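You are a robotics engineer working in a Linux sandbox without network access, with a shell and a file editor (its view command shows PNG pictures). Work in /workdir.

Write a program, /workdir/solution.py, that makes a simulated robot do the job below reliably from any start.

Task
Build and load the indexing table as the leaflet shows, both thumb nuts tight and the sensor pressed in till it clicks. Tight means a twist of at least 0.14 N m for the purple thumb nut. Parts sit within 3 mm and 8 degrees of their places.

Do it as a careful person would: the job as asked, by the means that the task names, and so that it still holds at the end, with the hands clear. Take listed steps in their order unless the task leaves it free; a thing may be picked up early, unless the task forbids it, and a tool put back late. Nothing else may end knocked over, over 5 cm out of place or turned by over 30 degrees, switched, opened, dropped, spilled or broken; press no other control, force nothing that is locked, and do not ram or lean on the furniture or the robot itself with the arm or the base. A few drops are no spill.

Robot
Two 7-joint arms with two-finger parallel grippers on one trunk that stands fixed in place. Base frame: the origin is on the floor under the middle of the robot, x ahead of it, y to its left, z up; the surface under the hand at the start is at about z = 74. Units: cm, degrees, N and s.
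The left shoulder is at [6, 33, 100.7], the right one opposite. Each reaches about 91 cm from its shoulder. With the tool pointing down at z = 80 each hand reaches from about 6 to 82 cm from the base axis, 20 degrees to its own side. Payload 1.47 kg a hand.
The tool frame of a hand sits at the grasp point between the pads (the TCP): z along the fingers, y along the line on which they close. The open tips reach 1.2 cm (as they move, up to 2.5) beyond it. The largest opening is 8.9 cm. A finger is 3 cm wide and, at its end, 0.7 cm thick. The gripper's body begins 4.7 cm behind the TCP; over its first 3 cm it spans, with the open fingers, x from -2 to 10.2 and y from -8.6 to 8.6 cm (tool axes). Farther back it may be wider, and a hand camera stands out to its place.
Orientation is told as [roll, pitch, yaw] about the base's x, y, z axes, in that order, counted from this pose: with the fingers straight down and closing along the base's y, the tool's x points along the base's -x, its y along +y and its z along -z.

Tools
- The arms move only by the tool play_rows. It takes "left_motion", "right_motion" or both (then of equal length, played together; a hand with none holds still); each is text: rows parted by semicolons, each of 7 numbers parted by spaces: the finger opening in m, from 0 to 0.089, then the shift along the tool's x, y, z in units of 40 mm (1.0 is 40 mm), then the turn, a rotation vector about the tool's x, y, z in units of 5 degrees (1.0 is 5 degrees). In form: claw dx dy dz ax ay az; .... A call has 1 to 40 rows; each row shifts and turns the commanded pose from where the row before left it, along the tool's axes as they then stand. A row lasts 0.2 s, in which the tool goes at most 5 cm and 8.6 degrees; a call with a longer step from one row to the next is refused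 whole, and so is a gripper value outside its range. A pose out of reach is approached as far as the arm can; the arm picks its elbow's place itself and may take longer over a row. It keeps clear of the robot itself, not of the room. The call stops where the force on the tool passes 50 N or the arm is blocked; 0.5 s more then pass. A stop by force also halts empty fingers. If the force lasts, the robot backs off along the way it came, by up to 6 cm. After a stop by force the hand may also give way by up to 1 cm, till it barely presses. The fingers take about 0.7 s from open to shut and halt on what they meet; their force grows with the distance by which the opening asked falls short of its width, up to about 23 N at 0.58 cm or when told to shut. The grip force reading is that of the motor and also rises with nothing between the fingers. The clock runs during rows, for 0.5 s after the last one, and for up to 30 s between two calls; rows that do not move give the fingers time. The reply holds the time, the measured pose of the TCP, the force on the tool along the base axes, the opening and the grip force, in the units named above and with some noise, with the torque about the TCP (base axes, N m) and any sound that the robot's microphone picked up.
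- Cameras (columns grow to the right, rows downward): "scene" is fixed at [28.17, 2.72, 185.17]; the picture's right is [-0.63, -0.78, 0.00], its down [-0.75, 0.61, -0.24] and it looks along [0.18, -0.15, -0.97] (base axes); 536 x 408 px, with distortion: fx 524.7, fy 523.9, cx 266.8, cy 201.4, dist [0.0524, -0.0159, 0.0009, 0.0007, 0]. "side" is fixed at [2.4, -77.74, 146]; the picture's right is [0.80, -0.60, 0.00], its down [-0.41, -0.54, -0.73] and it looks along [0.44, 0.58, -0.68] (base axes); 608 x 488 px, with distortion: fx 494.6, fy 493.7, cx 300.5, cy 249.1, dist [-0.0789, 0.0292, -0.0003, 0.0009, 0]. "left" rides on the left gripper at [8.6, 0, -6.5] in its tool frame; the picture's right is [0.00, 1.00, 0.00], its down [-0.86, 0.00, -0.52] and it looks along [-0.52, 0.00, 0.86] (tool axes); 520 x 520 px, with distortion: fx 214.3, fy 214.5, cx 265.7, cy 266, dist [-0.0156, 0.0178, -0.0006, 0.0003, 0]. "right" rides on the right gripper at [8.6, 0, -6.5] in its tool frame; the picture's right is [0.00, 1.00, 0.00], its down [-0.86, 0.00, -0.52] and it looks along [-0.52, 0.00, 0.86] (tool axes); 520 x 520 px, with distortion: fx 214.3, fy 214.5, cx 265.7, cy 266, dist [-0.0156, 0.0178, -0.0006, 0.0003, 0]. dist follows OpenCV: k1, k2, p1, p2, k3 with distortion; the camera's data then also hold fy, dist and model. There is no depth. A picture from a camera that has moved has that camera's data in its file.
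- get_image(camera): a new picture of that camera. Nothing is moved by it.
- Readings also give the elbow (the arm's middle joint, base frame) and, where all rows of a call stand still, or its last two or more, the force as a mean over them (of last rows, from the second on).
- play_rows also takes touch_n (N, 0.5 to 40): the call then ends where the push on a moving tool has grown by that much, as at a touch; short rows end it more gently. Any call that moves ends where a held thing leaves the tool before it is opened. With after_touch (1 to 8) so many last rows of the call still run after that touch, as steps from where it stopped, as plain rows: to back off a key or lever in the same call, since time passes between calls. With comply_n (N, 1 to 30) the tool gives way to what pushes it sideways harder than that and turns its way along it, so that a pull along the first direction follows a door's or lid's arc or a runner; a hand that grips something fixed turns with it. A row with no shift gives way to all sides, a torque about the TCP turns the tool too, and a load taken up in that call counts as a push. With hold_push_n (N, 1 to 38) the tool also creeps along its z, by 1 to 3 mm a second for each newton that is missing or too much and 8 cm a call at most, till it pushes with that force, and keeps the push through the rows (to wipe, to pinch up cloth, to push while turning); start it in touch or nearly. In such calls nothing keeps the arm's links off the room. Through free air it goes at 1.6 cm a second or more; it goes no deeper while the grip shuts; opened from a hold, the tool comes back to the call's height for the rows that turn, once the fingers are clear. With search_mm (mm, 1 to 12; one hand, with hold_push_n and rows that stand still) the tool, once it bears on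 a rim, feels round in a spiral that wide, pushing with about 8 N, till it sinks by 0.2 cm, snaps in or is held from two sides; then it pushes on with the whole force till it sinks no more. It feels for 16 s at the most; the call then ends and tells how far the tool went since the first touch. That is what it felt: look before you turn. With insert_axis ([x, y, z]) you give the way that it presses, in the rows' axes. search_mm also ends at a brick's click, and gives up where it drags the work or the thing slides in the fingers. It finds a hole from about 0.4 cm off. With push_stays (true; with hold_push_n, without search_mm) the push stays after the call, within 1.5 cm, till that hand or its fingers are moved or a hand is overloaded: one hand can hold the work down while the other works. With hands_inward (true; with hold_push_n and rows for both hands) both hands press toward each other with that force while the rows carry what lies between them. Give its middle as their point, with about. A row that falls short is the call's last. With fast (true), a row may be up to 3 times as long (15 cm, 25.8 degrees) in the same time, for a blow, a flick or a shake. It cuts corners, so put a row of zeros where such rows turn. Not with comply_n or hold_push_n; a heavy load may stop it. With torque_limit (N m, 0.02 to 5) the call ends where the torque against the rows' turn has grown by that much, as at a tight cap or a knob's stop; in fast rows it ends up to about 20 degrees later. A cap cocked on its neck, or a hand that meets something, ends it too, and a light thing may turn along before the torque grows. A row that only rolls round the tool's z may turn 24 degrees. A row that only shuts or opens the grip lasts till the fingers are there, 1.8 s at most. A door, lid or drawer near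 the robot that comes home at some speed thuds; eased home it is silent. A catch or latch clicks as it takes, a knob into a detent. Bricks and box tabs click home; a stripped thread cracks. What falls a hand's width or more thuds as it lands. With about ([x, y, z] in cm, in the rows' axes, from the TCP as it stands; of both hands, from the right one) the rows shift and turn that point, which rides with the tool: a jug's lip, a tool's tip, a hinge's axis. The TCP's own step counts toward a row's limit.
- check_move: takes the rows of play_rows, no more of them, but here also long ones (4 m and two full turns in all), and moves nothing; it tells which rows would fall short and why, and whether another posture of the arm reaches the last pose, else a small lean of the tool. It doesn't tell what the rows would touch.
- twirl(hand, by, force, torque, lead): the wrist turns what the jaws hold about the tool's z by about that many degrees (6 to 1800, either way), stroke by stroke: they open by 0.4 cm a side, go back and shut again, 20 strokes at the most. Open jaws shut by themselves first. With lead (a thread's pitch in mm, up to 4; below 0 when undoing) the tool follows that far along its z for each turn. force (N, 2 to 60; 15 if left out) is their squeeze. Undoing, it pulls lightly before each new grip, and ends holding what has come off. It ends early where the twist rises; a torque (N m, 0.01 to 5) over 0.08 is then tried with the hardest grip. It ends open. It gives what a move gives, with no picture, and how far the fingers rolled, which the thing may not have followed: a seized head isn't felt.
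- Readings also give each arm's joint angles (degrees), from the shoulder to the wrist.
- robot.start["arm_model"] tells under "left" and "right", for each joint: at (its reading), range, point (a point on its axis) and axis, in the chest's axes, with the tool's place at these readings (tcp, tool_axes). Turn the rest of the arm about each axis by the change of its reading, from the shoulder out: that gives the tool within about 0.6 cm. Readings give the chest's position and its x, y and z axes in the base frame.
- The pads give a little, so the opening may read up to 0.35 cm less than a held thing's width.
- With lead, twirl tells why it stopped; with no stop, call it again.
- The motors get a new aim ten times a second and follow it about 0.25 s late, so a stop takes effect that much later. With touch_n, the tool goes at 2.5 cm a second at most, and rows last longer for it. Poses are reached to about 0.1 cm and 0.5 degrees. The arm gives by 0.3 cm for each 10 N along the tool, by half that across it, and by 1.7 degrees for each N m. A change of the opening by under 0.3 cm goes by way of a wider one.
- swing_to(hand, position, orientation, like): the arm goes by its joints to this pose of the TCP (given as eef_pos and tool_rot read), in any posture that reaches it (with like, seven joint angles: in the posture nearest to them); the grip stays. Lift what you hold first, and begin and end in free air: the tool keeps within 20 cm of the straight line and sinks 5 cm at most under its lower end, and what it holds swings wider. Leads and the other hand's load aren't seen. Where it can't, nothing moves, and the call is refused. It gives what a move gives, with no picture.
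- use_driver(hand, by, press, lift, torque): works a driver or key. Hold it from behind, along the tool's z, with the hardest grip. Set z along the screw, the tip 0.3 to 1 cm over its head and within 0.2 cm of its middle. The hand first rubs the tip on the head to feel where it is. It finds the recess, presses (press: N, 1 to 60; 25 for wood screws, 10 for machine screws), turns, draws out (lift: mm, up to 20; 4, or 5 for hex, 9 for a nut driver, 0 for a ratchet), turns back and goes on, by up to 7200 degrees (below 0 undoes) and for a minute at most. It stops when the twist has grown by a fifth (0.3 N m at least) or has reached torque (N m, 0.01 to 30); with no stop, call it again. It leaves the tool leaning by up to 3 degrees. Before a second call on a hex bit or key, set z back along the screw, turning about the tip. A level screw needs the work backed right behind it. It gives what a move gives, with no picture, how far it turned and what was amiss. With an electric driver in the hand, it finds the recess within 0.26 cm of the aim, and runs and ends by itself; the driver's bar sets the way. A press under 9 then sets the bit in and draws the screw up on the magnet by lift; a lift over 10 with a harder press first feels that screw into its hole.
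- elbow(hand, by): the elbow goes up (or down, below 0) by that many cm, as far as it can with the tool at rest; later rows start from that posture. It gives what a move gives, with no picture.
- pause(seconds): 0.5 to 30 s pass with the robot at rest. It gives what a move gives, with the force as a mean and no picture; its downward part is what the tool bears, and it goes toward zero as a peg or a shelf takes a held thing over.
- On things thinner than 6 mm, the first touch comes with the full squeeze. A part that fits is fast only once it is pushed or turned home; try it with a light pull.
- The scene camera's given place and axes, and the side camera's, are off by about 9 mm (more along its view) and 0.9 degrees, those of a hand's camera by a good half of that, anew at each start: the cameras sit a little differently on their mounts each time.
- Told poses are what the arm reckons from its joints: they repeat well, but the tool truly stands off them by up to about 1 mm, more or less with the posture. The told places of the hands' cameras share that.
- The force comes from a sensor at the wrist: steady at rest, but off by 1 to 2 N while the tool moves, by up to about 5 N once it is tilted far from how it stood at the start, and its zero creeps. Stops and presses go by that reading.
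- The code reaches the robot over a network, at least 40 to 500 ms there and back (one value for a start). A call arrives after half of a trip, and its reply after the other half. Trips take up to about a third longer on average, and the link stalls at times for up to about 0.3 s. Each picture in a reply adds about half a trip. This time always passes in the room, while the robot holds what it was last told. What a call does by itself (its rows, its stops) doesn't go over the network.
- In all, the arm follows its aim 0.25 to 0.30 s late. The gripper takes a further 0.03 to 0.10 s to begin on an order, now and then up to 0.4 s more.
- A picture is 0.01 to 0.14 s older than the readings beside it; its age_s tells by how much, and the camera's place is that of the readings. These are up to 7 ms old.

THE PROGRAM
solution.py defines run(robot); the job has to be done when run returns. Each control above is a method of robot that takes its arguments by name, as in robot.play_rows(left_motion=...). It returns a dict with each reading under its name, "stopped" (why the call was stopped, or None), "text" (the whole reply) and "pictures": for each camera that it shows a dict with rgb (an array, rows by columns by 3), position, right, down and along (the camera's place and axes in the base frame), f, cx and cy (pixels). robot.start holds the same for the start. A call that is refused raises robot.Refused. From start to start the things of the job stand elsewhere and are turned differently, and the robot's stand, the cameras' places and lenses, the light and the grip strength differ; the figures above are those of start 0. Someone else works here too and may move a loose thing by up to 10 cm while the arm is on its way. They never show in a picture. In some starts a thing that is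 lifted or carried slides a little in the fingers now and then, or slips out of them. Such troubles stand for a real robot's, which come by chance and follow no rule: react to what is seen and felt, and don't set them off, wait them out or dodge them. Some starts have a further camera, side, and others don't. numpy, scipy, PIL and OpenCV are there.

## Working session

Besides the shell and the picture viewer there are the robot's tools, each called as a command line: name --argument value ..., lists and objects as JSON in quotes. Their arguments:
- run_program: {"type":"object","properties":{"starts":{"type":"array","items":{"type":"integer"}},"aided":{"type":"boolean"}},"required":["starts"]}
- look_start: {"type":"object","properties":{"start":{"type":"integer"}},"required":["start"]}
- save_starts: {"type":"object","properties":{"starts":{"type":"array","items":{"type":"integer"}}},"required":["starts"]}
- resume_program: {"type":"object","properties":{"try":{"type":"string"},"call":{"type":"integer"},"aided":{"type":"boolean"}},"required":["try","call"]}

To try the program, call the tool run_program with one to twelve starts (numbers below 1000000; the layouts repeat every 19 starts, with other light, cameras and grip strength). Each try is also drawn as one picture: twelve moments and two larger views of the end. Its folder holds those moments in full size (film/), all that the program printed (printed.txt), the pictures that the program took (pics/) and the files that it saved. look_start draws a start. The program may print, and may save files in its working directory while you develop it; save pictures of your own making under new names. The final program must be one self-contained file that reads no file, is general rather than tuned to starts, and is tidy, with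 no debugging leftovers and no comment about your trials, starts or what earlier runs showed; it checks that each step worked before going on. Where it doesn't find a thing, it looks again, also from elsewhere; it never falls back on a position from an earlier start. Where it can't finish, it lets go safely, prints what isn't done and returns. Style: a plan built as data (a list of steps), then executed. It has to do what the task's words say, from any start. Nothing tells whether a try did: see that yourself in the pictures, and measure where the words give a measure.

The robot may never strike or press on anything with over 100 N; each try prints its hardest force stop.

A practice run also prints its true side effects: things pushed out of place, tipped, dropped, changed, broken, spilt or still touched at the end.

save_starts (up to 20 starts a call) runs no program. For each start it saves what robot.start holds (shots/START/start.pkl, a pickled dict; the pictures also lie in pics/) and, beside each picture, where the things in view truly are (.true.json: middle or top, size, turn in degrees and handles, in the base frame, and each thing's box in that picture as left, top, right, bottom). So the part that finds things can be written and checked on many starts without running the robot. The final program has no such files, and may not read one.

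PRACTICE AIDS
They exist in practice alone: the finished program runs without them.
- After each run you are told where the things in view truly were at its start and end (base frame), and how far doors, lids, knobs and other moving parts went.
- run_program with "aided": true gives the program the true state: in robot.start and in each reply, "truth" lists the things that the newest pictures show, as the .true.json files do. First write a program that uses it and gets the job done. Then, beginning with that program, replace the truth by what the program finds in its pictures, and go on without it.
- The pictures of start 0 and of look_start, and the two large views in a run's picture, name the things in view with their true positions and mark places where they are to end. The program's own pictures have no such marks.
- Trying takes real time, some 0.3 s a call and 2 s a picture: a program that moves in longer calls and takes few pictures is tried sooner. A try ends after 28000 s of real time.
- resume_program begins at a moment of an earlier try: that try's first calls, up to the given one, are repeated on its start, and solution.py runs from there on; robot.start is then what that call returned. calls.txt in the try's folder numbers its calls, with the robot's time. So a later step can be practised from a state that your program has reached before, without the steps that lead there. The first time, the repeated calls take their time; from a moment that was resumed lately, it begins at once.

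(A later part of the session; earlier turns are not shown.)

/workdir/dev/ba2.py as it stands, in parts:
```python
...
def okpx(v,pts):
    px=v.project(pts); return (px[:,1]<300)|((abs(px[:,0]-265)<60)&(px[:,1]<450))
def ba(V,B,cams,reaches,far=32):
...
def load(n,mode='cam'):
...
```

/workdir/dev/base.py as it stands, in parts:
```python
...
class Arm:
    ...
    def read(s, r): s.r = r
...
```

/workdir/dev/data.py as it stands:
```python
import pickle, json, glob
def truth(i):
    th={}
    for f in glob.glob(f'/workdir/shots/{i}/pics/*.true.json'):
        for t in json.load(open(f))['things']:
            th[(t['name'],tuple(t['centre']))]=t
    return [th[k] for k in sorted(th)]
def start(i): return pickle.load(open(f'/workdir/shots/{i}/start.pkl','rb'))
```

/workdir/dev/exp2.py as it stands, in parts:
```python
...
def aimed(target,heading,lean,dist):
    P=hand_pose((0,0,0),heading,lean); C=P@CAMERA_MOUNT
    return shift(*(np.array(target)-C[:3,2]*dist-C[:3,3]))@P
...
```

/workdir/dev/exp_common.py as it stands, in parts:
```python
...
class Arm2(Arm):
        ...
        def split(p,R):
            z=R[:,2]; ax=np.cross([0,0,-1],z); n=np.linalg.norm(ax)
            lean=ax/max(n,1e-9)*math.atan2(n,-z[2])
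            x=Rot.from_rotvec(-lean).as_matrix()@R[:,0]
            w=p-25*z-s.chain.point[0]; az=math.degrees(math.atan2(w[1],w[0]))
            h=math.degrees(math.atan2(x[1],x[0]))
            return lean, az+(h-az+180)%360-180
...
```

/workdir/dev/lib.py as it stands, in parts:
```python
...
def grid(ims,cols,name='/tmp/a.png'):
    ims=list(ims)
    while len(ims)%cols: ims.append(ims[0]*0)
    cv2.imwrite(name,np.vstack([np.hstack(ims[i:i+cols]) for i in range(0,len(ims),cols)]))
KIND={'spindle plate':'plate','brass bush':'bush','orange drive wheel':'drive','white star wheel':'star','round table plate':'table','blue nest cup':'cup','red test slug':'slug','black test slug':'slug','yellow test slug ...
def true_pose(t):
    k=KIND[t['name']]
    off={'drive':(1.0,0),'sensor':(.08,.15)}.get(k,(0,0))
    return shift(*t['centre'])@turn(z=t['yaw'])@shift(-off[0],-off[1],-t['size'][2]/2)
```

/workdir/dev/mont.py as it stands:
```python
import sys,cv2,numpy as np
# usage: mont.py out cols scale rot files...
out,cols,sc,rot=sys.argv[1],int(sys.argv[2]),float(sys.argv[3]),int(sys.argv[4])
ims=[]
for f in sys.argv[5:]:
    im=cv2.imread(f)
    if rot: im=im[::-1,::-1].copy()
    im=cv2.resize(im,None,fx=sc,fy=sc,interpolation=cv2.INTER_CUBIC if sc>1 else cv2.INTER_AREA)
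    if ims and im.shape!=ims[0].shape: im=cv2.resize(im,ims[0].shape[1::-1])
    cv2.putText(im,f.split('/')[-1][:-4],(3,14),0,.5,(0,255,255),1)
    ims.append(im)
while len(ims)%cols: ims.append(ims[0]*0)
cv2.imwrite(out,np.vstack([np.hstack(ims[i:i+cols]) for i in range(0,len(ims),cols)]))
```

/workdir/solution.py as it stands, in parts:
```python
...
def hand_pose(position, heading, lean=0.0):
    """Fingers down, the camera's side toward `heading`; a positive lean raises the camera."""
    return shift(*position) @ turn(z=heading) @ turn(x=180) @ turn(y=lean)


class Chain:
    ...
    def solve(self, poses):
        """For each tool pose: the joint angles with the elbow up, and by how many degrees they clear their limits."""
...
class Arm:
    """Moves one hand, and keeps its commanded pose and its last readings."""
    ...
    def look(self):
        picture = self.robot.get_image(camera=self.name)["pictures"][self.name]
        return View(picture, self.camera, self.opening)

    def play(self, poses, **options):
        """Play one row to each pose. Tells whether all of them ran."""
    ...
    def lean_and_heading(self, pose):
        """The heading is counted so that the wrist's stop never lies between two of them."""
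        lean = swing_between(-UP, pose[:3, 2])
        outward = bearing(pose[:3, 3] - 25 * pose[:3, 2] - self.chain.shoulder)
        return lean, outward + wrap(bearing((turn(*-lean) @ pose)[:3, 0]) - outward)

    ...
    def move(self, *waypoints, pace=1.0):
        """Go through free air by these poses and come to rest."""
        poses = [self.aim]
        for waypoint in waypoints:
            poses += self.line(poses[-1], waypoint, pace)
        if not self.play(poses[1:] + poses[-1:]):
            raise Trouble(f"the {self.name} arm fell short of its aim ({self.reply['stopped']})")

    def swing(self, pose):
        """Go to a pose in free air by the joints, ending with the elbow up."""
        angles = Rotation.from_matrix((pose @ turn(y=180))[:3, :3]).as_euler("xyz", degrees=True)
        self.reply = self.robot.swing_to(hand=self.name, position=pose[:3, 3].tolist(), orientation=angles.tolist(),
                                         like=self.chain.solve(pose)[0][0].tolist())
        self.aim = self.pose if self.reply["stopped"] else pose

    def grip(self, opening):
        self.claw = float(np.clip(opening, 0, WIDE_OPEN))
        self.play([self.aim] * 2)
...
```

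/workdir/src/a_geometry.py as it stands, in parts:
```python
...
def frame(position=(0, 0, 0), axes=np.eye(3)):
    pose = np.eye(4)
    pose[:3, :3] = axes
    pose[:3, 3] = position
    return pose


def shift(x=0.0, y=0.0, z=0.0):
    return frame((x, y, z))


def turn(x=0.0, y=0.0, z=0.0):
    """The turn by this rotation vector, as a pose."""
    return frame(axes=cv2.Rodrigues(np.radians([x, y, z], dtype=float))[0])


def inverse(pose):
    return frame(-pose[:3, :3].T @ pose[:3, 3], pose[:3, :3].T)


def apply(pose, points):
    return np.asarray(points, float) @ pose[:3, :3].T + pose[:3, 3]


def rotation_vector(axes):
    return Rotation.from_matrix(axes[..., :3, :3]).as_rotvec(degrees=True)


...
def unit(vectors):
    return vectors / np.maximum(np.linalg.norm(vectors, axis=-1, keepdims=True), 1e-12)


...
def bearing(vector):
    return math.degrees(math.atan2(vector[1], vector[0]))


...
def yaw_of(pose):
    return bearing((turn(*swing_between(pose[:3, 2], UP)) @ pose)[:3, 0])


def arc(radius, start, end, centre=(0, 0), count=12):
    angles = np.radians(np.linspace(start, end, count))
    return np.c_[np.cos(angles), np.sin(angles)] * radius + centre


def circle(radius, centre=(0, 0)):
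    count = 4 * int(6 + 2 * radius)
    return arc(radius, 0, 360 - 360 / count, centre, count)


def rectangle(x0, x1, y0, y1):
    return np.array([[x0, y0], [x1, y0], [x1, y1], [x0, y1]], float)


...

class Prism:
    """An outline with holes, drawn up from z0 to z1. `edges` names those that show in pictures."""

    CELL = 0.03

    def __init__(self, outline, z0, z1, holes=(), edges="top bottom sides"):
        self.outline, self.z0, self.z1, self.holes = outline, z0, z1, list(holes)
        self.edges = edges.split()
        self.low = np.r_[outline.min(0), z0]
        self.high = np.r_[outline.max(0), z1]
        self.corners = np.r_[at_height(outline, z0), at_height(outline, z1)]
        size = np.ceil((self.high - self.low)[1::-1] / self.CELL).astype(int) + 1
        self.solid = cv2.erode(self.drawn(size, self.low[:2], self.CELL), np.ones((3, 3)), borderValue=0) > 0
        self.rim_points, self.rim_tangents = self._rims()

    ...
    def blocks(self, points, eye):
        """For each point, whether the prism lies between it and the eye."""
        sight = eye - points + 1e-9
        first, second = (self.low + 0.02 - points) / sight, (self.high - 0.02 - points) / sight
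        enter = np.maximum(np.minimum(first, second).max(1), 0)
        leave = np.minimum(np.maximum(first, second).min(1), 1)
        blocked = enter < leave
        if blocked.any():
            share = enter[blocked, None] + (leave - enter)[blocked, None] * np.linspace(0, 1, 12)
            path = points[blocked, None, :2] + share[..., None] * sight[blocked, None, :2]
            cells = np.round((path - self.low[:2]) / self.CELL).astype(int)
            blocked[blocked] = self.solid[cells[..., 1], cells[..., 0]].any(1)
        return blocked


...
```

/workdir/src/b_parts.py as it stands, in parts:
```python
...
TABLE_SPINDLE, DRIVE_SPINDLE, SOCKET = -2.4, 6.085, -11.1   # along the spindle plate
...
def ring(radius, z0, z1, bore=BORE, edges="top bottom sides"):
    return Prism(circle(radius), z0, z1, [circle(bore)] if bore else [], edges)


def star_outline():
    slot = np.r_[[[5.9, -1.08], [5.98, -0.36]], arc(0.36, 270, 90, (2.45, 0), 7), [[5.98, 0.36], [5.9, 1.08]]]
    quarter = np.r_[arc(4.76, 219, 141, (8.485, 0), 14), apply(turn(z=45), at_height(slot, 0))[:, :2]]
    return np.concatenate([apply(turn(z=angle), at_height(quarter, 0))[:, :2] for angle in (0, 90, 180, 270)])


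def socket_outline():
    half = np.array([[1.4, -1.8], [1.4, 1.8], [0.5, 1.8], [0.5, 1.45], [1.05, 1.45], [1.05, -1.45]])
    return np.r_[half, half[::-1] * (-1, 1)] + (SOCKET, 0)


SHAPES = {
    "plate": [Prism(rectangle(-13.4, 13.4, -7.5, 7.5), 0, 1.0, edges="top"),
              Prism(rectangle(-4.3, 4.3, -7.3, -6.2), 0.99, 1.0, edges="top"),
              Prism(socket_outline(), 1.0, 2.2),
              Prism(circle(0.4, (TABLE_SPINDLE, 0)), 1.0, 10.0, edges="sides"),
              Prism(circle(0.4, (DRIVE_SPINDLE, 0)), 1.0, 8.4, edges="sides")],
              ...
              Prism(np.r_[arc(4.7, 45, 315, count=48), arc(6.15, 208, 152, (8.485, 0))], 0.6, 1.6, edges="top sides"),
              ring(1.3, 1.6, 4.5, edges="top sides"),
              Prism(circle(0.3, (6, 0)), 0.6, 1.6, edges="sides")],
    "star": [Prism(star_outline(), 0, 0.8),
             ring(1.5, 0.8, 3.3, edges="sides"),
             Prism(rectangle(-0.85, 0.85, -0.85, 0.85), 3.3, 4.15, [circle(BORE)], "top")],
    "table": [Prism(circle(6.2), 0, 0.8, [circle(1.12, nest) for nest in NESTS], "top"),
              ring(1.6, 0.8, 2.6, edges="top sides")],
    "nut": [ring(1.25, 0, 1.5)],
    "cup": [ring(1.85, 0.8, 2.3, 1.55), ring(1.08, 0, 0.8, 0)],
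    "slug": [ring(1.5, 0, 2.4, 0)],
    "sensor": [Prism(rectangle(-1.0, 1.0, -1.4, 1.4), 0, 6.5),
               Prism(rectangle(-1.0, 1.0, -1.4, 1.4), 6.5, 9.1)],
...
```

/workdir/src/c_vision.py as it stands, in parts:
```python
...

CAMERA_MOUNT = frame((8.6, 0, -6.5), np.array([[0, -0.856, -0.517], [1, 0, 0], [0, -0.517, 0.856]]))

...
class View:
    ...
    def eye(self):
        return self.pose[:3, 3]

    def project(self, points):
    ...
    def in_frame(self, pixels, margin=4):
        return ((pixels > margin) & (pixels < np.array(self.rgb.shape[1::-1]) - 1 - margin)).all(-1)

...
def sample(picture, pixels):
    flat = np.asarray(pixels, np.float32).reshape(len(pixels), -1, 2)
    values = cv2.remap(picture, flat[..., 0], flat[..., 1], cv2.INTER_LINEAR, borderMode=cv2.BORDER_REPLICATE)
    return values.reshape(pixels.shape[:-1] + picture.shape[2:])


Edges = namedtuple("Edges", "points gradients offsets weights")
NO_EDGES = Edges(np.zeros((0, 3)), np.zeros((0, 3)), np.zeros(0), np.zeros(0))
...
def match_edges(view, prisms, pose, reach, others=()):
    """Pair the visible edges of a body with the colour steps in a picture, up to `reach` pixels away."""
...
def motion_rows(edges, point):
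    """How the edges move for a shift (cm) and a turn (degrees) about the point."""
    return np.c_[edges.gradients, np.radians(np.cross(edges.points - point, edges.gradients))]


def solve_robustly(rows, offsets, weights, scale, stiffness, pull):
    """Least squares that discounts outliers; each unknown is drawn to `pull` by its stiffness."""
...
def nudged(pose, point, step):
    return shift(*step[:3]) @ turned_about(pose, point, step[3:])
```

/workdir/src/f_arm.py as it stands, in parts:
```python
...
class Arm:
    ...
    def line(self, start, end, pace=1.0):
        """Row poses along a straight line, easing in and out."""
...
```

View /tmp/a.png

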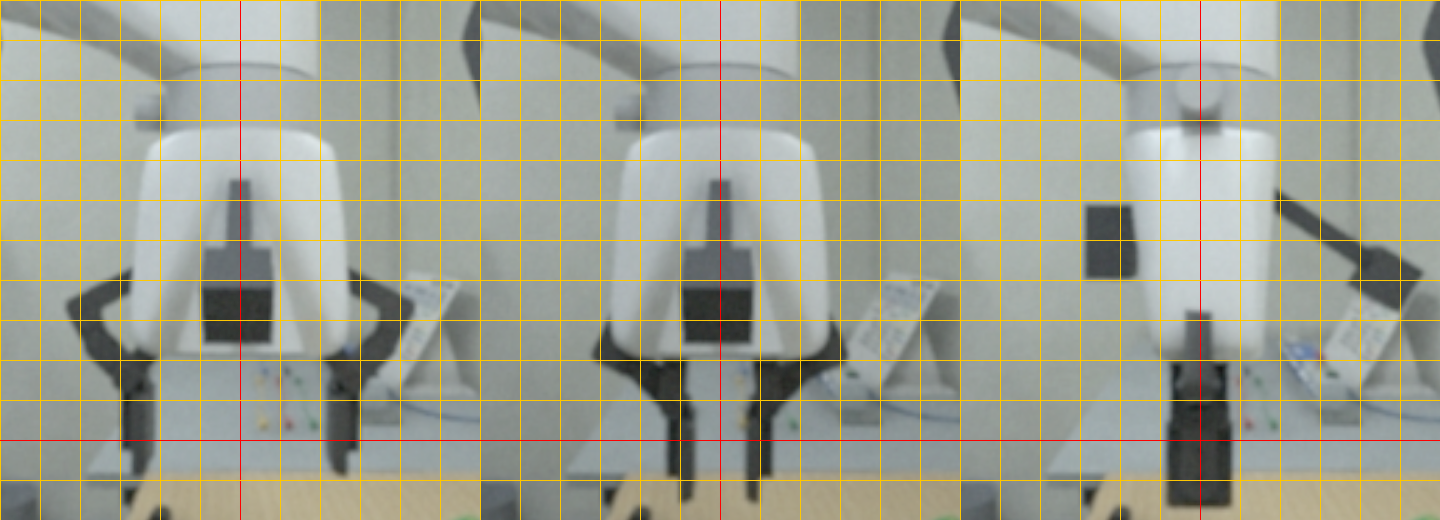

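```bash
cd /workdir; python3 - <<'E'
import re
s=open('src/b_parts.py').read()
s=s.replace('''[Prism(star_outline(), 0, 0.8),
             ring(1.5, 0.8, 3.3, edges="sides"),''','''[Prism(star_outline(), 0.7, 1.5),
             ring(1.5, 0, 3.5, edges="sides"),''').replace("rectangle(-0.85, 0.85, -0.85, 0.85), 3.3","rectangle(-0.85, 0.85, -0.85, 0.85), 3.5").replace("0.36","0.42")
s=s.replace('[ring(1.85, 0.8, 2.3, 1.55), ring(1.08, 0, 0.8, 0)]','[ring(1.85, 0.7, 2.3, 1.55), ring(1.08, 0, 0.7, 0)]')
open('src/b_parts.py','w').write(s)
E
cd dev; cat > t.py <<'E'
from ba2 import *
D=[load(n) for n in (0,7,14,8)]
def prof(kind,R,Z,centre=(0,0),far=24):
    r,z,a=np.meshgrid(np.arange(0,R,.025),np.arange(Z,-.5,-.025),np.radians(np.arange(0,360,10)))
    acc=0
    for S,V,T,B,c in D:
        for t,b in zip(T,B):
            if KIND[t['name']]!=kind: continue
            for v in V:
                if np.linalg.norm(v.eye-b[1][:3,3])>far or not v.in_frame(v.project(b[1][:3,3]),40) or not okpx(v,b[1][None,:3,3])[0]: continue
                f=lambda a:v.project(apply(b[1],np.stack([centre[0]+r*np.cos(a),centre[1]+r*np.sin(a),z],-1)))
                p=f(a); n=unit(f(a+.01)-p)[...,::-1]*(1,-1)
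                g=np.linalg.norm(sample(v.smooth,p+n*.5)-sample(v.smooth,p-n*.5),axis=-1)
                acc=acc+np.sqrt(g).mean(2)
    from scipy.ndimage import maximum_filter
    pk=np.argwhere((acc==maximum_filter(acc,9))&(acc>np.percentile(acc,60)))
    print(kind,centre,[(round(float(r[i,j,0]),2),round(float(z[i,j,0]),2),round(float(acc[i,j]/acc.max()),2)) for i,j in pk if 0<i<len(acc)-1 and 0<j<acc.shape[1]-1])
for k,R,Z in(('bush',1.6,2.2),('nut',1.8,2),('slug',2,3),('cup',2.3,2.8),('drive',5.2,5),('star',2,4.7),('table',2.2,3.2)): prof(k,R,Z)
prof('table',1.5,1.4,(4.2,0)); prof('table',6.6,1.2)
def ortho(kind,x0,x1,y0,y1,z,sel,far=34,plane=None):
    s=(x1-x0)/500; x,y=np.meshgrid(np.arange(500)*s+x0,y1-np.arange(500)*s); acc=[]
    for S,V,T,B,c in D:
        for t,b in zip(T,B):
            if KIND[t['name']]!=kind: continue
            L=np.stack([x,y,x*0+z],-1); 
            if plane: L=L[...,plane]
            P=apply(b[1],L)
            for v in V:
                if np.linalg.norm(v.eye-P[250,250])>far or not v.in_frame(v.project(P[250,250]),40) or not okpx(v,P[::499,::499].reshape(-1,3)).all(): continue
                acc.append(sample(v.smooth,v.project(P)))
    acc=np.array(acc); acc/=np.median(acc,axis=(1,2,3))[:,None,None,None]
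    im=np.clip(np.percentile(acc,sel,axis=0)[:,:,::-1]*130,0,255).astype('u1').copy()
    st=.5 if x1-x0<8 else 1
    for k in np.arange(np.ceil(x0),x1,st): cv2.line(im,(int((k-x0)/s),0),(int((k-x0)/s),500),(0,200,255)); cv2.putText(im,'%g'%k,(int((k-x0)/s),495),0,.4,(0,0,255))
    for k in np.arange(np.ceil(y0),y1,st): cv2.line(im,(0,int((y1-k)/s)),(500,int((y1-k)/s)),(0,200,255)); cv2.putText(im,'%g'%k,(0,int((y1-k)/s)),0,.4,(0,0,255))
    return im
grid([ortho('plate',-13.7,-8.7,-2.5,2.5,1.0,75),ortho('plate',-13.7,-8.7,-2.5,2.5,1.7,75),ortho('plate',-13.7,-8.7,0,5,0,80,plane=[0,2,1]),
 ortho('plate',-5,5,-10,0,1.0,50),ortho('star',-1,6,-1,6,1.5,50,22),ortho('sensor',-2.5,2.5,-2.5,2.5,8,50,24)],3)
E
python3 t.py
```

```text
0.437 [(array([0.38, 0.14, 0.51]), array([ 0.24,  0.42, -0.33])), (array([-0.21,  0.14,  0.2 ]), array([ 0.64,  0.05, -0.01]))]
0.391 [(array([-0.09,  0.07,  0.83]), array([ 0.56, -0.14,  0.22])), (array([ 0.19,  0.27, -0.42]), array([0.42, 0.15, 0.21]))]
0.388 [(array([0.02, 0.57, 0.63]), array([-0.01,  0.01,  0.18])), (array([-0.27,  0.02,  0.03]), array([ 0.78, -0.16, -0.63]))]
0.487 [(array([-0.32, -0.1 ,  0.24]), array([ 0.49, -0.35, -0.03])), (array([-0.16, -0.  ,  0.71]), array([ 0.18, -0.15, -0.19]))]
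bush (0, 0) [(1.07, 1.58, 0.82), (0.45, 1.55, 1.0), (0.03, 0.48, 0.55), (1.12, 0.1, 0.62), (0.48, -0.42, 0.7)]
nut (0, 0) [(0.43, 1.53, 1.0), (1.25, 1.5, 0.7), (0.03, 0.68, 0.51), (0.5, -0.15, 0.44)]
slug (0, 0) [(1.48, 2.35, 1.0), (1.6, 0.43, 0.68)]
cup (0, 0) [(1.83, 2.28, 0.97), (1.58, 2.2, 1.0), (1.28, 0.9, 0.57), (1.75, 0.65, 0.71)]
drive (0, 0) [(1.38, 4.57, 0.53), (0.43, 4.52, 1.0), (1.7, 4.47, 0.28), (1.75, 4.0, 0.29), (0.03, 3.87, 0.49), (1.85, 3.6, 0.29), (1.0, 3.52, 0.28), (0.4, 3.35, 0.5), (1.5, 2.77, 0.39), (1.53, 2.07, 0.38), (4.7, 1.57, 0.71), (1.62, 1.35, 0.35), (0.38, 1.1, 0.44), (0.4, 0.8, 0.45), (0.43, 0.02, 0.42), (0.03, -0.38, 0.32)]
star (0, 0) [(0.43, 4.25, 1.0), (0.98, 4.25, 0.44), (1.83, 3.9, 0.32), (0.03, 3.52, 0.42), (1.6, 3.4, 0.36), (0.43, 3.3, 0.58), (1.0, 3.22, 0.37), (0.43, 2.85, 0.58), (1.05, 2.55, 0.33), (1.07, 2.12, 0.32), (0.03, 2.05, 0.34), (1.1, 1.95, 0.32), (1.1, 1.37, 0.33), (0.48, 1.2, 0.52), (1.12, 1.05, 0.33), (1.33, 0.57, 0.31), (0.5, 0.32, 0.51), (0.5, -0.23, 0.52), (1.2, -0.43, 0.32)]
table (0, 0) [(0.03, 3.15, 0.51), (1.53, 2.58, 0.52), (0.45, 2.45, 1.0), (0.03, 1.58, 0.48), (1.07, 1.13, 0.33), (1.65, 0.95, 0.4), (1.65, 0.6, 0.4), (1.7, 0.15, 0.4), (0.55, 0.05, 0.57)]
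table (4.2, 0) [(1.23, 0.78, 1.0)]
table (0, 0) [(1.07, 1.13, 0.36), (1.65, 0.95, 0.43), (5.18, 0.93, 0.27), (3.08, 0.8, 0.37), (6.23, 0.78, 1.0), (5.28, 0.63, 0.27), (1.65, 0.6, 0.44), (1.7, 0.15, 0.43), (0.55, 0.05, 0.61), (6.12, -0.42, 0.29)]
```

View /tmp/a.png

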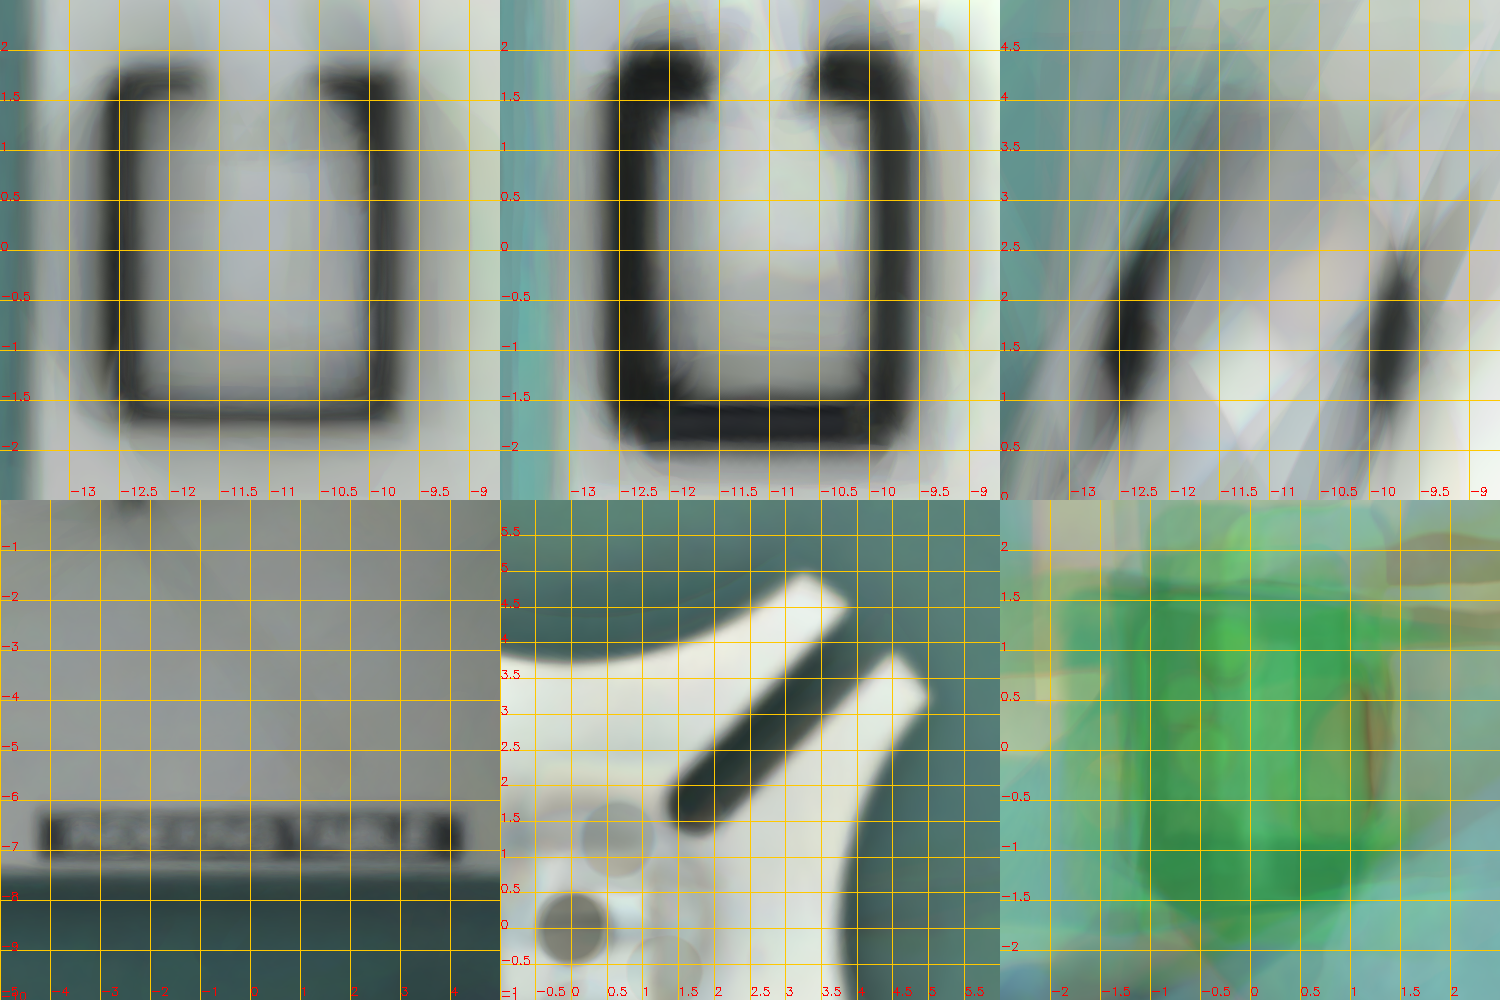

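```bash
cd /workdir; python3 - <<'E'
s=open('src/b_parts.py').read()
s=s.replace("[[5.9, -1.08], [5.98, -0.42]], arc(0.42, 270, 90, (2.45, 0), 7), [[5.98, 0.42], [5.9, 1.08]]","[[5.85, -1.22], [5.97, -0.45]], arc(0.45, 270, 90, (2.45, 0), 7), [[5.97, 0.45], [5.85, 1.22]]")
s=s.replace("[[1.4, -1.8], [1.4, 1.8], [0.5, 1.8], [0.5, 1.45], [1.05, 1.45], [1.05, -1.45]]","[[1.45, -1.85], [1.45, 1.85], [0.55, 1.85], [0.55, 1.5], [1.1, 1.5], [1.1, -1.5]]")
s=s.replace("rectangle(-4.3, 4.3, -7.3, -6.2)","rectangle(-4.27, 4.27, -7.23, -6.22)")
s=s.replace("ring(1.3, 1.6, 4.5","ring(1.4, 1.6, 4.5").replace("ring(1.5, 0, 3.5","ring(1.5, 0, 3.4").replace("rectangle(-0.85, 0.85, -0.85, 0.85), 3.5, 4.15","rectangle(-0.9, 0.9, -0.9, 0.9), 3.4, 4.2")
s=s.replace("circle(1.12, nest)","circle(1.23, nest)").replace("ring(1.6, 0.8, 2.6, edges","ring(1.5, 0.8, 2.6, 0.5, edges").replace("ring(1.08, 0, 0.7, 0)","ring(1.18, 0, 0.7, 0)").replace("2.3, 1.55)","2.3, 1.6)")
s=s.replace("rectangle(-1.0, 1.0, -1.4, 1.4)","rectangle(-1.05, 1.05, -1.47, 1.47)")
open('src/b_parts.py','w').write(s)
E
sed -i 's/CAMERA_MOUNT = frame((8.6, 0, -6.5)/CAMERA_MOUNT = frame((8.63, 0, -6.47)/' src/c_vision.py
cat >> src/b_parts.py <<'E'


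def tip_reach(opening):
    """How far the fingertips stand out beyond the TCP; the fingers swing on links."""
    return math.sqrt(5.5 ** 2 - (opening / 2 - 0.9) ** 2) - 3.0


def finger_boxes(opening):
    """The fingers from the tips up, as (x0, x1, y0, y1, z0, z1) in the tool's frame."""
    pad, tip = opening / 2, tip_reach(opening)
    levels = [(0.75, 0.0, 1.2), (1.3, 1.2, 4.2), (2.2, 4.2, 5.3), (3.4, 5.3, 6.6), (4.2, 6.6, 9.5)]
    return [(-1.6, 1.6, *sorted((side * pad, side * (pad + thickness))), tip - upper, tip - lower)
            for thickness, lower, upper in levels for side in (-1, 1)]


HAND_BOXES = [(-3.0, 3.0, -5.3, 5.3, -8.0, -4.7), (-5.8, 3.8, -5.3, 5.3, -19.0, -8.0),
              (7.2, 10.3, -1.7, 1.7, -8.0, -5.2), (3.8, 11.2, -1.7, 1.7, -12.5, -7.5)]
E
cat >> src/c_vision.py <<'E'


def gripper_body(view):
    boxes = finger_boxes(view.opening + 0.2) + HAND_BOXES[:1]
    return [Box(box, 0.12) for box in boxes], view.tool


def fit_edges(views, bodies, spread, reaches=(4, 3, 2, 2), others=()):
    """Move the (prisms, pose) bodies as one till their edges lie on those in the views.

    `spread` tells how far off the first body's pose may be, in shifts and turns along the base's axes.
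    Gives that body's pose and the share of the edges that the pictures bear out.
    """
    guess = pose = bodies[0][1]
    stiffness, moved = 1 / np.square(spread), np.zeros(6)
    for reach in reaches:
        placed = [(prisms, pose @ inverse(guess) @ place) for prisms, place in bodies]
        matches = [match_edges(view, *body, reach, [gripper_body(view), *others, *placed[:i], *placed[i + 1:]])
                   for view in views for i, body in enumerate(placed)]
        edges = Edges(*map(np.concatenate, zip(NO_EDGES, *matches)))
        if len(edges.points) < 10:
            return guess, 0.0
        rows = motion_rows(edges, pose[:3, 3])
        step = solve_robustly(rows, edges.offsets, edges.weights, max(reach / 3, 1.0), stiffness, -moved)
        pose, moved = nudged(pose, pose[:3, 3], step), moved + step
    return pose, float(np.mean(edges.weights * np.exp(-(edges.offsets - rows @ step) ** 2 / 1.5)))
E
python3 - <<'E'
s=open('/workdir/src/a_geometry.py').read()
s=s.replace('''class Prism:
''','''class Box:
    """A block given as (x0, x1, y0, y1, z0, z1), grown by a margin."""

    def __init__(self, bounds, margin=0.0):
        self.low, self.high = np.array(bounds[::2]) - margin, np.array(bounds[1::2]) + margin

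    def crossing(self, points, sight):
        """Where, as shares of its length, each line of sight enters and leaves the block."""
        first, second = (self.low + 0.02 - points) / sight, (self.high - 0.02 - points) / sight
        return np.maximum(np.minimum(first, second).max(1), 0), np.minimum(np.maximum(first, second).min(1), 1)

    def blocks(self, points, eye):
        """For each point, whether this solid lies between it and the eye."""
        enter, leave = self.crossing(points, eye - points + 1e-9)
        return enter < leave


class Prism(Box):
''')
s=s.replace('''        self.low = np.r_[outline.min(0), z0]
        self.high = np.r_[outline.max(0), z1]
''','').replace('''        self.outline, self.z0, self.z1, self.holes =''','''        (x0, y0), (x1, y1) = outline.min(0), outline.max(0)
        super().__init__((x0, x1, y0, y1, z0, z1))
        self.outline, self.z0, self.z1, self.holes =''')
s=s.replace('''        """For each point, whether the prism lies between it and the eye."""
        sight = eye - points + 1e-9
        first, second = (self.low + 0.02 - points) / sight, (self.high - 0.02 - points) / sight
        enter = np.maximum(np.minimum(first, second).max(1), 0)
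        leave = np.minimum(np.maximum(first, second).min(1), 1)
''','''        sight = eye - points + 1e-9
        enter, leave = self.crossing(points, sight)
''')
open('/workdir/src/a_geometry.py','w').write(s)
E
cat > dev/exp3.py <<'E'
import pickle,time
np.set_printoptions(precision=2,suppress=True,linewidth=170)
E
sed -n '/^KIND=/,$p' dev/lib.py >> dev/exp3.py; sed -n '/^def okpx/,/^def load/p' dev/ba2.py | head -n -1 >> dev/exp3.py;  sed -n '/^def aimed/,/^def run/p' dev/exp2.py | head -n -1 >> dev/exp3.py
cat >> dev/exp3.py <<'E'
def extra(A):
    return ' | '.join(l for l in A.reply['text'].split('\n') if not l.startswith(('left_','right_','chest','left joints','right joints')))
def run(robot):
    t0=time.time()
    L,R=arms=[Arm(robot,'left'),Arm(robot,'right')]
    def park(A): return hand_pose((25,60*A.side,108),55*A.side)
    T=robot.start['truth']; c=np.array([t for t in T if 'spindle' in t['name']][0]['centre'])-[0,0,4]
    for A in arms: A.swing(park(A))
    V=[]
    for A in arms:
        s=A.side; out=bearing(c-A.chain.shoulder); A.swing(hand_pose((45,12*s,104),-20*s))
        for h,l,d in((-20,0,30),(-135,-15,28),(135,28,25),(80,-20,28)):
            P=aimed(c,out+h*s,l,d)
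            for k in range(20):
                if A.chain.solve(P)[1][0]>8: break
                P=shift(*-unit((c-A.chain.shoulder)*[1,1,0])*1.5)@P
            A.move(P); V.append(A.look())
        if A is L: A.swing(park(A))
    B=[[SHAPES[KIND[t['name']]],true_pose(t)] for t in T]
    for b in B: b[1][2,3]=75.2 if b[1][2,3]>74.6 else 74
    ba(V,B,{'left':L.camera,'right':R.camera},(10,8,6,4,3,2,2),40)
    plate=[b[1] for b in B if b[0] is SHAPES['plate']][0]
    W=dict(bush=(2.16,.3),drive=(2.8,2.3),star=(3.0,1.8),table=(3,1.1),nut=(2.5,.3),cup=(3.7,1.0),slug=(3,1.45),sensor=(2.94,6.8))
    plan=[('bush',R,(TABLE_SPINDLE,0,1),10),('bush',R,(DRIVE_SPINDLE,0,1),8.5),('drive',L,(DRIVE_SPINDLE,0,2.6),8.5),('star',L,(TABLE_SPINDLE,0,2.6),10),('round',R,(TABLE_SPINDLE,0,6),10),
      ('nut',R,(TABLE_SPINDLE,0,8.6),10),('nut',R,(DRIVE_SPINDLE,0,7.1),8.5),('cup',R,(TABLE_SPINDLE-4.2,0,6.1),6.8),('cup',R,(TABLE_SPINDLE,4.2,6.1),6.8),('red',R,(TABLE_SPINDLE-4.2,0,7.1),8.4),('sensor',R,(SOCKET,0,1),2.2)]
    cur=R; used=set(); built=[]
    for name,A,loc,mouth in plan:
        i=[i for i,t in enumerate(T) if name in t['name'] and i not in used][0]; used.add(i); kind=KIND[T[i]['name']]; pr,pose=B[i]
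        print('==',name,round(time.time()-t0))
        if A is not cur:
            cur.move(hand_pose((45,cur.side*10-8,104),cur.lean_and_heading(cur.aim)[1])); cur.swing(park(cur)); A.swing(hand_pose((45,12*A.side,104),-20*A.side)); cur=A
        w,tz=W[kind]; best=None
        for h in range(0,360,180 if kind=='sensor' else 15):
            g=hand_pose((0,0,tz+tip_reach(w)),h)
            for sy in {'drive':[0],'sensor':[0],'star':[0,90,180,270],'table':[0,90,180,270],'cup':[-h+90*(loc[1]!=0),180-h+90*(loc[1]!=0)],'slug':[-h,180-h]}.get(kind,range(0,360,60)):
                q,room=A.chain.solve([pose@g,plate@shift(*loc)@turn(z=sy)@g]); sc=-abs(q[:,6]).max()-(500 if (pose@g@CAMERA_MOUNT)[0,3]>62 else 0)
                if best is None or sc>best[0]: best=sc,g,sy
        _,g,sy=best; G=pose@g; hi=lambda P,z:shift(z=z-P[2,3])@P
        A.claw=w+2; A.move(hi(A.aim,93),hi(G@shift(x=-6),93)); v1=A.look(); A.move(shift(z=5)@G); v2=A.look()
        p2,sup=fit_edges([v1,v2],[(pr,pose)],[.5,.5,.2,.1,.1,5],(6,4,3,2,2)); print('loose',(p2-pose)[:3,3],round(sup,2)); pose=p2; G=pose@g
        A.move(shift(z=4)@G,G); g=inverse(pose)@A.pose; A.grip(w-1); print('width',A.opening,A.reply[A.name+'_finger_force'])
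        seat=shift(*loc)@turn(z=sy); held=inverse(g); held[1,3]=0
        H=plate@shift(z=mouth-loc[2]+1.2)@seat@inverse(held); top=87+g[2,3]
        A.move(hi(A.aim,top),hi(H,top),H); v=A.look()
        h2,sup=fit_edges([v],[(pr,v.tool@held)],[.1,.1,.05,.5,.5,2]); print('held',(inverse(v.tool)@h2-held)[:3,3],rotation_vector(inverse(v.tool)@h2@inverse(held)),round(sup,2)); held=inverse(v.tool)@h2
        p2,sup=fit_edges([v],[(SHAPES['plate'],plate)],[.3,.3,.1,.02,.02,1],others=[(pr,h2)]+[(a,plate@b) for a,b in built]); print('plate',(p2-plate)[:3,3],round(yaw_of(p2),2),round(sup,2)); plate=p2
        F=plate@seat@inverse(held)
        A.move(shift(z=mouth-loc[2]+.5)@F); f0=A.force
        def rep(tag):
            e=inverse(plate@seat)@A.pose@held; print(tag,e[:3,3],A.force-f0,A.opening,extra(A))
        rep('above')
        end=max(-.3,mouth+75.2+.4-4.7-F[2,3]) if kind=='bush' else -.3
        A.play(A.line(A.aim,shift(z=end)@F,.07),touch_n=4); rep('touch')
        z=(inverse(plate@seat)@A.pose@held)[2,3]
        if kind=='sensor' or (z>end+.5 and kind!='nut'):
            A.play([A.aim]*5,hold_push_n=25 if kind=='sensor' else 8,search_mm=3); rep('search')
        if kind=='nut':
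            A.look()
            for k in range(4):
                A.reply=robot.twirl(hand=A.name,by=1800,force=20,torque=.2,lead=1.25); A.aim=A.pose; rep('twirl')
                if 'twist' in A.reply['text']: break
        A.look(); A.grip(w+.8); A.move(hi(A.aim,92)); v=A.look()
        p2,sup=fit_edges([v],[(pr,plate@seat)],[.2,.2,.3,.5,.5,3],others=[(SHAPES['plate'],plate)]+[(a,plate@b) for a,b in built]); print('seated',(inverse(plate)@p2)[:3,3],round(yaw_of(inverse(plate)@p2),1),round(sup,2))
        built.append((pr,seat))
    cur.move(hi(cur.aim,104)); cur.swing(park(cur))
E
cat src/*.py dev/exp3.py > solution.py; python3 solution.py
```

```text
(no output)
```

run_program --starts '[2]' --aided true

```text
start 2: the program crashed; ended at 65 s after 26 calls; force stops 0; side effects: ix board is still touched; picture: runs/008_start2/film.png
truly, at the start (base frame, cm): spindle plate middle [47.3, -16.4, 80.2], turned -90.0 degrees; brass bush middle [61.6, -24.4, 74.8], turned 55.0 degrees; brass bush middle [62.0, -4.3, 74.8], turned 102.0 degrees; orange drive wheel middle [51.7, 11.3, 77.4], turned 91.0 degrees; white star wheel middle [35.5, 20.5, 77.3], turned -147.0 degrees; round table plate middle [56.3, -52.8, 76.5], turned 140.0 degrees; blue nest cup middle [46.5, -39.4, 76.3], turned 101.0 degrees; blue nest cup middle [58.4, -30.7, 76.3], turned 164.0 degrees; blue nest cup middle [40.6, -52.0, 76.3], turned -147.0 degrees; blue nest cup middle [39.0, -40.4, 76.3], turned -77.0 degrees; red test slug middle [29.4, -42.6, 76.4], turned 103.0 degrees; black test slug middle [40.3, -58.9, 75.2], turned -51.0 degrees; yellow test slug middle [35.1, -6.5, 76.4], turned 132.0 degrees; purple thumb nut middle [31.6, -12.8, 75.9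], turned -77.0 degrees; purple thumb nut middle [28.2, -18.5, 75.9], turned -80.0 degrees; green-headed sensor middle [57.1, -40.7, 79.8], turned -171.0 degrees
truly, at the end (base frame, cm): spindle plate middle [47.3, -16.4, 80.2], turned -90.0 degrees; brass bush middle [61.6, -24.4, 74.8], turned 55.0 degrees; brass bush middle [62.0, -4.3, 74.8], turned 102.0 degrees; orange drive wheel middle [51.7, 11.3, 77.4], turned 91.0 degrees; white star wheel middle [35.5, 20.5, 77.3], turned -147.0 degrees; round table plate middle [56.3, -52.8, 76.5], turned 140.0 degrees; blue nest cup middle [46.5, -39.4, 76.3], turned 101.0 degrees; blue nest cup middle [58.4, -30.7, 76.3], turned 164.0 degrees; blue nest cup middle [40.6, -52.0, 76.3], turned -147.0 degrees; blue nest cup middle [39.0, -40.4, 76.3], turned -77.0 degrees; red test slug middle [29.4, -42.6, 76.4], turned 103.0 degrees; black test slug middle [40.3, -58.9, 75.2], turned -51.0 degrees; yellow test slug middle [35.1, -6.5, 76.4], turned 132.0 degrees; purple thumb nut middle [31.6, -12.8, 75.9], turned -77.0 degrees; purple thumb nut middle [28.2, -18.5, 75.9], turned -80.0 degrees; green-headed sensor middle [57.1, -40.7, 79.8], turned -171.0 degrees
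0.368 [(array([-0.58,  0.2 ,  0.35]), array([-0.19,  0.18, -0.2 ])), (array([0.61, 0.4 , 0.24]), array([0.09, 0.39, 0.41]))]
== bush 81
loose [0.17 0.01 0.15] 0.25
Traceback (most recent call last):
  File "solution.py", line 594, in run
    A.move(shift(z=4)@G,G); g=inverse(pose)@A.pose; A.grip(w-1); print('width',A.opening,A.reply[A.name+'_finger_force'])
    ~~~~~~^^^^^^^^^^^^^^^^
  File "solution.py", line 511, in move
    raise Trouble(f"the {self.name} arm fell short of its aim ({self.reply['stopped']})")
<run_path>.Trouble: the right arm fell short of its aim (None)
```

```bash
cd /workdir; ls runs/008_start2/film; python3 dev/mont.py /tmp/a.png 3 1 0 $(ls runs/008_start2/pics/*.png | tail -2) $(ls runs/008_start2/film/*.png | tail -1)
```

```text
00_0s.png
01_7s.png
02_7s.png
03_12s.png
04_25s.png
05_32s.png
06_32s.png
07_41s.png
08_49s.png
09_61s.png
10_61s.png
11_65s.png
```

View /tmp/a.png

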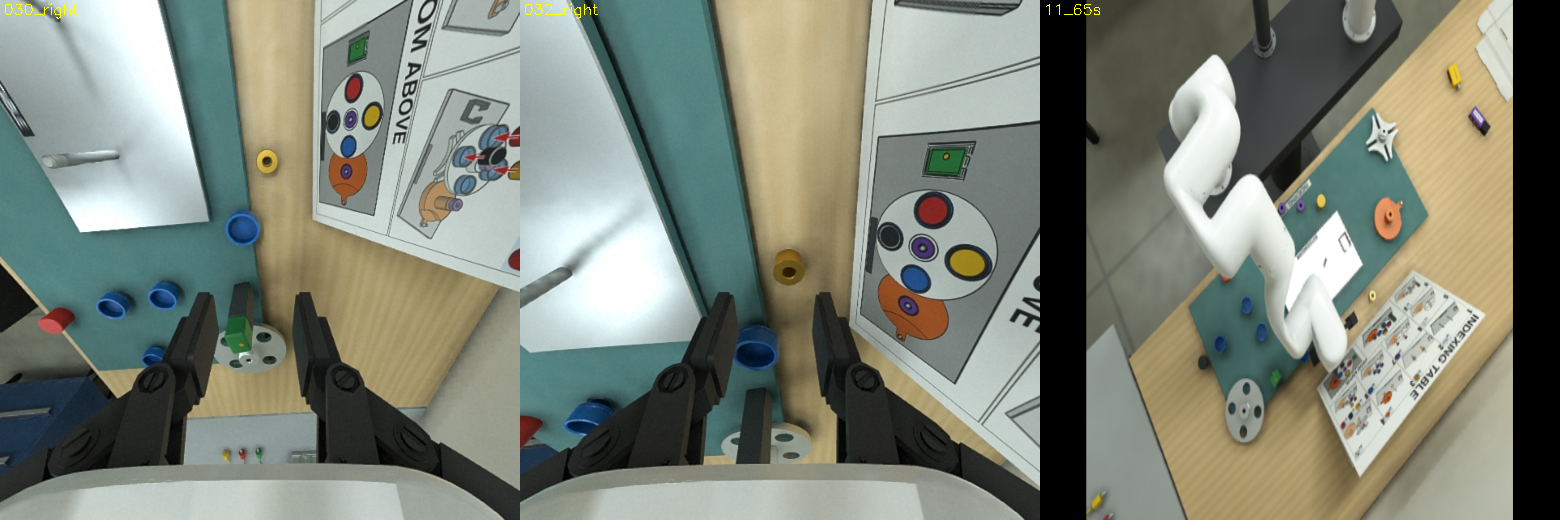

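```bash
cd /workdir/dev; cat > t.py <<'E'
from ba2 import *
D={n:load(n) for n in (0,7,14,8)}
pickle.dump({n:({k:c.correction for k,c in d[4].items()},[(t,b[1]) for t,b in zip(d[2],d[3])]) for n,d in D.items()},open('/workdir/dev/cal.pkl','wb'))
x,y=np.meshgrid(np.arange(100,15,-.25),np.arange(65,-75,-.25),indexing='ij')
ims=[]
for n,(S,V,T,B,c) in D.items():
    acc=[]
    for s,v in zip(S,V):
        if s['tag'] not in('start','survey','calib','plate'): continue
        P=np.stack([x,y,x*0+75.2],-1); px=v.project(P); im=sample(v.smooth,px)
        im[~(v.in_frame(px)&okpx(v,P.reshape(-1,3)).reshape(x.shape)&(np.linalg.norm(P-v.eye,axis=-1)<60))]=np.nan; acc.append(im)
    im=np.nan_to_num(np.nanmedian(acc,0)); ims.append(im[:,:,::-1].astype('u1'))
    m=((im[...,1]>im[...,0]*1.2)&(im[...,2]>im[...,0]*1.1)&(im[...,2]<im[...,1]*1.25)).astype('u1')
    m=cv2.morphologyEx(m,cv2.MORPH_OPEN,np.ones((5,5)))
    r=cv2.minAreaRect(max(cv2.findContours(m,0,1)[0],key=cv2.contourArea)); print(n,100-r[0][1]/4,65-r[0][0]/4,np.array(r[1])/4+.25,r[2])
grid(ims,2)
for i in range(20):
    s=data.start(i); o=[]
    for k in('left','right'):
        im=s['pictures'][k]['rgb'][:300].astype(float); r,g,b=im.transpose(2,0,1)
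        m=(g>r*1.2)&(b>r*1.1)&(b<g*1.25); w=(r>b*1.25)&(g>b*1.15)&(r<b*2.2)&(r>80)
        M=np.median(im[m],0); W=np.median(im[w],0); o+=[M,np.log(M/M[1])[::2],np.log(W/W[1])[::2]-np.log(M/M[1])[::2],round(W[1]/M[1],2)]
    print(i,*o)
E
python3 t.py 2>/dev/null
```

```text
0.368 [(array([0.4 , 0.13, 0.51]), array([ 0.21,  0.39, -0.34])), (array([-0.2 ,  0.13,  0.2 ]), array([ 0.62,  0.03, -0.01]))]
0.349 [(array([-0.09,  0.07,  0.82]), array([ 0.55, -0.13,  0.24])), (array([ 0.2 ,  0.28, -0.43]), array([0.45, 0.13, 0.2 ]))]
0.396 [(array([0.03, 0.56, 0.63]), array([-0.02, -0.01,  0.17])), (array([-0.3 , -0.  ,  0.04]), array([ 0.75, -0.08, -0.59]))]
0.442 [(array([-0.32, -0.11,  0.24]), array([ 0.47, -0.35, -0.01])), (array([-0.18, -0.02,  0.71]), array([ 0.15, -0.11, -0.2 ]))]
0 48.50000762939453 -12.125007629394531 [32.25 80.  ] 90.0
7 48.375 -7.0 [32.   79.75] 90.0
14 48.210906982421875 -13.96710205078125 [31.84 79.29] 88.8982925415039
8 48.125 -7.25 [31.5  79.25] 90.0
0 [52. 84. 86.] [-0.48  0.02] [ 0.56 -0.3 ] 1.7 [57. 92. 93.] [-0.48  0.01] [ 0.55 -0.31] 1.37
1 [61. 84. 77.] [-0.32 -0.09] [ 0.52 -0.28] 1.51 [ 73. 103.  97.] [-0.34 -0.06] [ 0.51 -0.31] 1.41
2 [63. 95. 90.] [-0.41 -0.05] [ 0.55 -0.29] 1.66 [ 78. 120. 118.] [-0.43 -0.02] [ 0.52 -0.31] 1.48
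3 [ 72. 102.  99.] [-0.35 -0.03] [ 0.52 -0.3 ] 1.58 [61. 91. 90.] [-0.4  -0.01] [ 0.54 -0.34] 1.33
4 [59. 93. 91.] [-0.46 -0.02] [ 0.53 -0.3 ] 1.62 [49. 78. 75.] [-0.46 -0.04] [ 0.57 -0.31] 1.42
5 [50. 80. 78.] [-0.47 -0.03] [ 0.55 -0.31] 1.78 [57. 85. 80.] [-0.4  -0.06] [ 0.55 -0.31] 1.49
6 [62. 93. 88.] [-0.41 -0.06] [ 0.53 -0.31] 1.56 [61. 89. 83.] [-0.38 -0.07] [ 0.54 -0.33] 1.37
7 [65. 91. 89.] [-0.34 -0.02] [ 0.51 -0.3 ] 1.69 [56. 84. 85.] [-0.41  0.01] [ 0.55 -0.34] 1.42
8 [ 72. 108. 105.] [-0.41 -0.03] [ 0.54 -0.28] 1.66 [60. 89. 87.] [-0.39 -0.02] [ 0.54 -0.3 ] 1.36
9 [64. 90. 84.] [-0.34 -0.07] [ 0.52 -0.3 ] 1.77 [68. 95. 86.] [-0.33 -0.1 ] [ 0.53 -0.33] 1.38
10 [59. 91. 87.] [-0.43 -0.04] [ 0.56 -0.29] 1.78 [63. 89. 82.] [-0.35 -0.08] [ 0.54 -0.28] 1.3
11 [64. 99. 99.] [-0.44  0.  ] [ 0.54 -0.29] 1.65 [ 73. 110. 107.] [-0.41 -0.03] [ 0.52 -0.32] 1.43
12 [67. 99. 93.] [-0.39 -0.06] [ 0.53 -0.31] 1.45 [59. 89. 87.] [-0.41 -0.02] [ 0.54 -0.31] 1.42
13 [68. 94. 87.] [-0.32 -0.08] [ 0.52 -0.29] 1.73 [ 65. 101.  97.] [-0.44 -0.04] [ 0.54 -0.31] 1.47
14 [54. 79. 72.] [-0.38 -0.09] [ 0.53 -0.3 ] 1.78 [55. 82. 75.] [-0.4  -0.09] [ 0.56 -0.31] 1.51
15 [65. 97. 91.] [-0.4  -0.06] [ 0.53 -0.29] 1.61 [ 68. 106. 100.] [-0.44 -0.06] [ 0.53 -0.33] 1.35
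16 [59. 94. 87.] [-0.47 -0.08] [ 0.55 -0.29] 1.68 [58. 90. 83.] [-0.44 -0.08] [ 0.55 -0.34] 1.46
17 [65. 93. 89.] [-0.36 -0.04] [ 0.53 -0.3 ] 1.72 [59. 84. 80.] [-0.35 -0.05] [ 0.51 -0.33] 1.46
18 [ 70. 105. 103.] [-0.41 -0.02] [ 0.52 -0.31] 1.68 [64. 97. 94.] [-0.42 -0.03] [ 0.55 -0.31] 1.3
19 [ 79. 117. 115.] [-0.39 -0.02] [ 0.53 -0.27] 1.64 [58. 84. 83.] [-0.37 -0.01] [ 0.53 -0.31] 1.48
```

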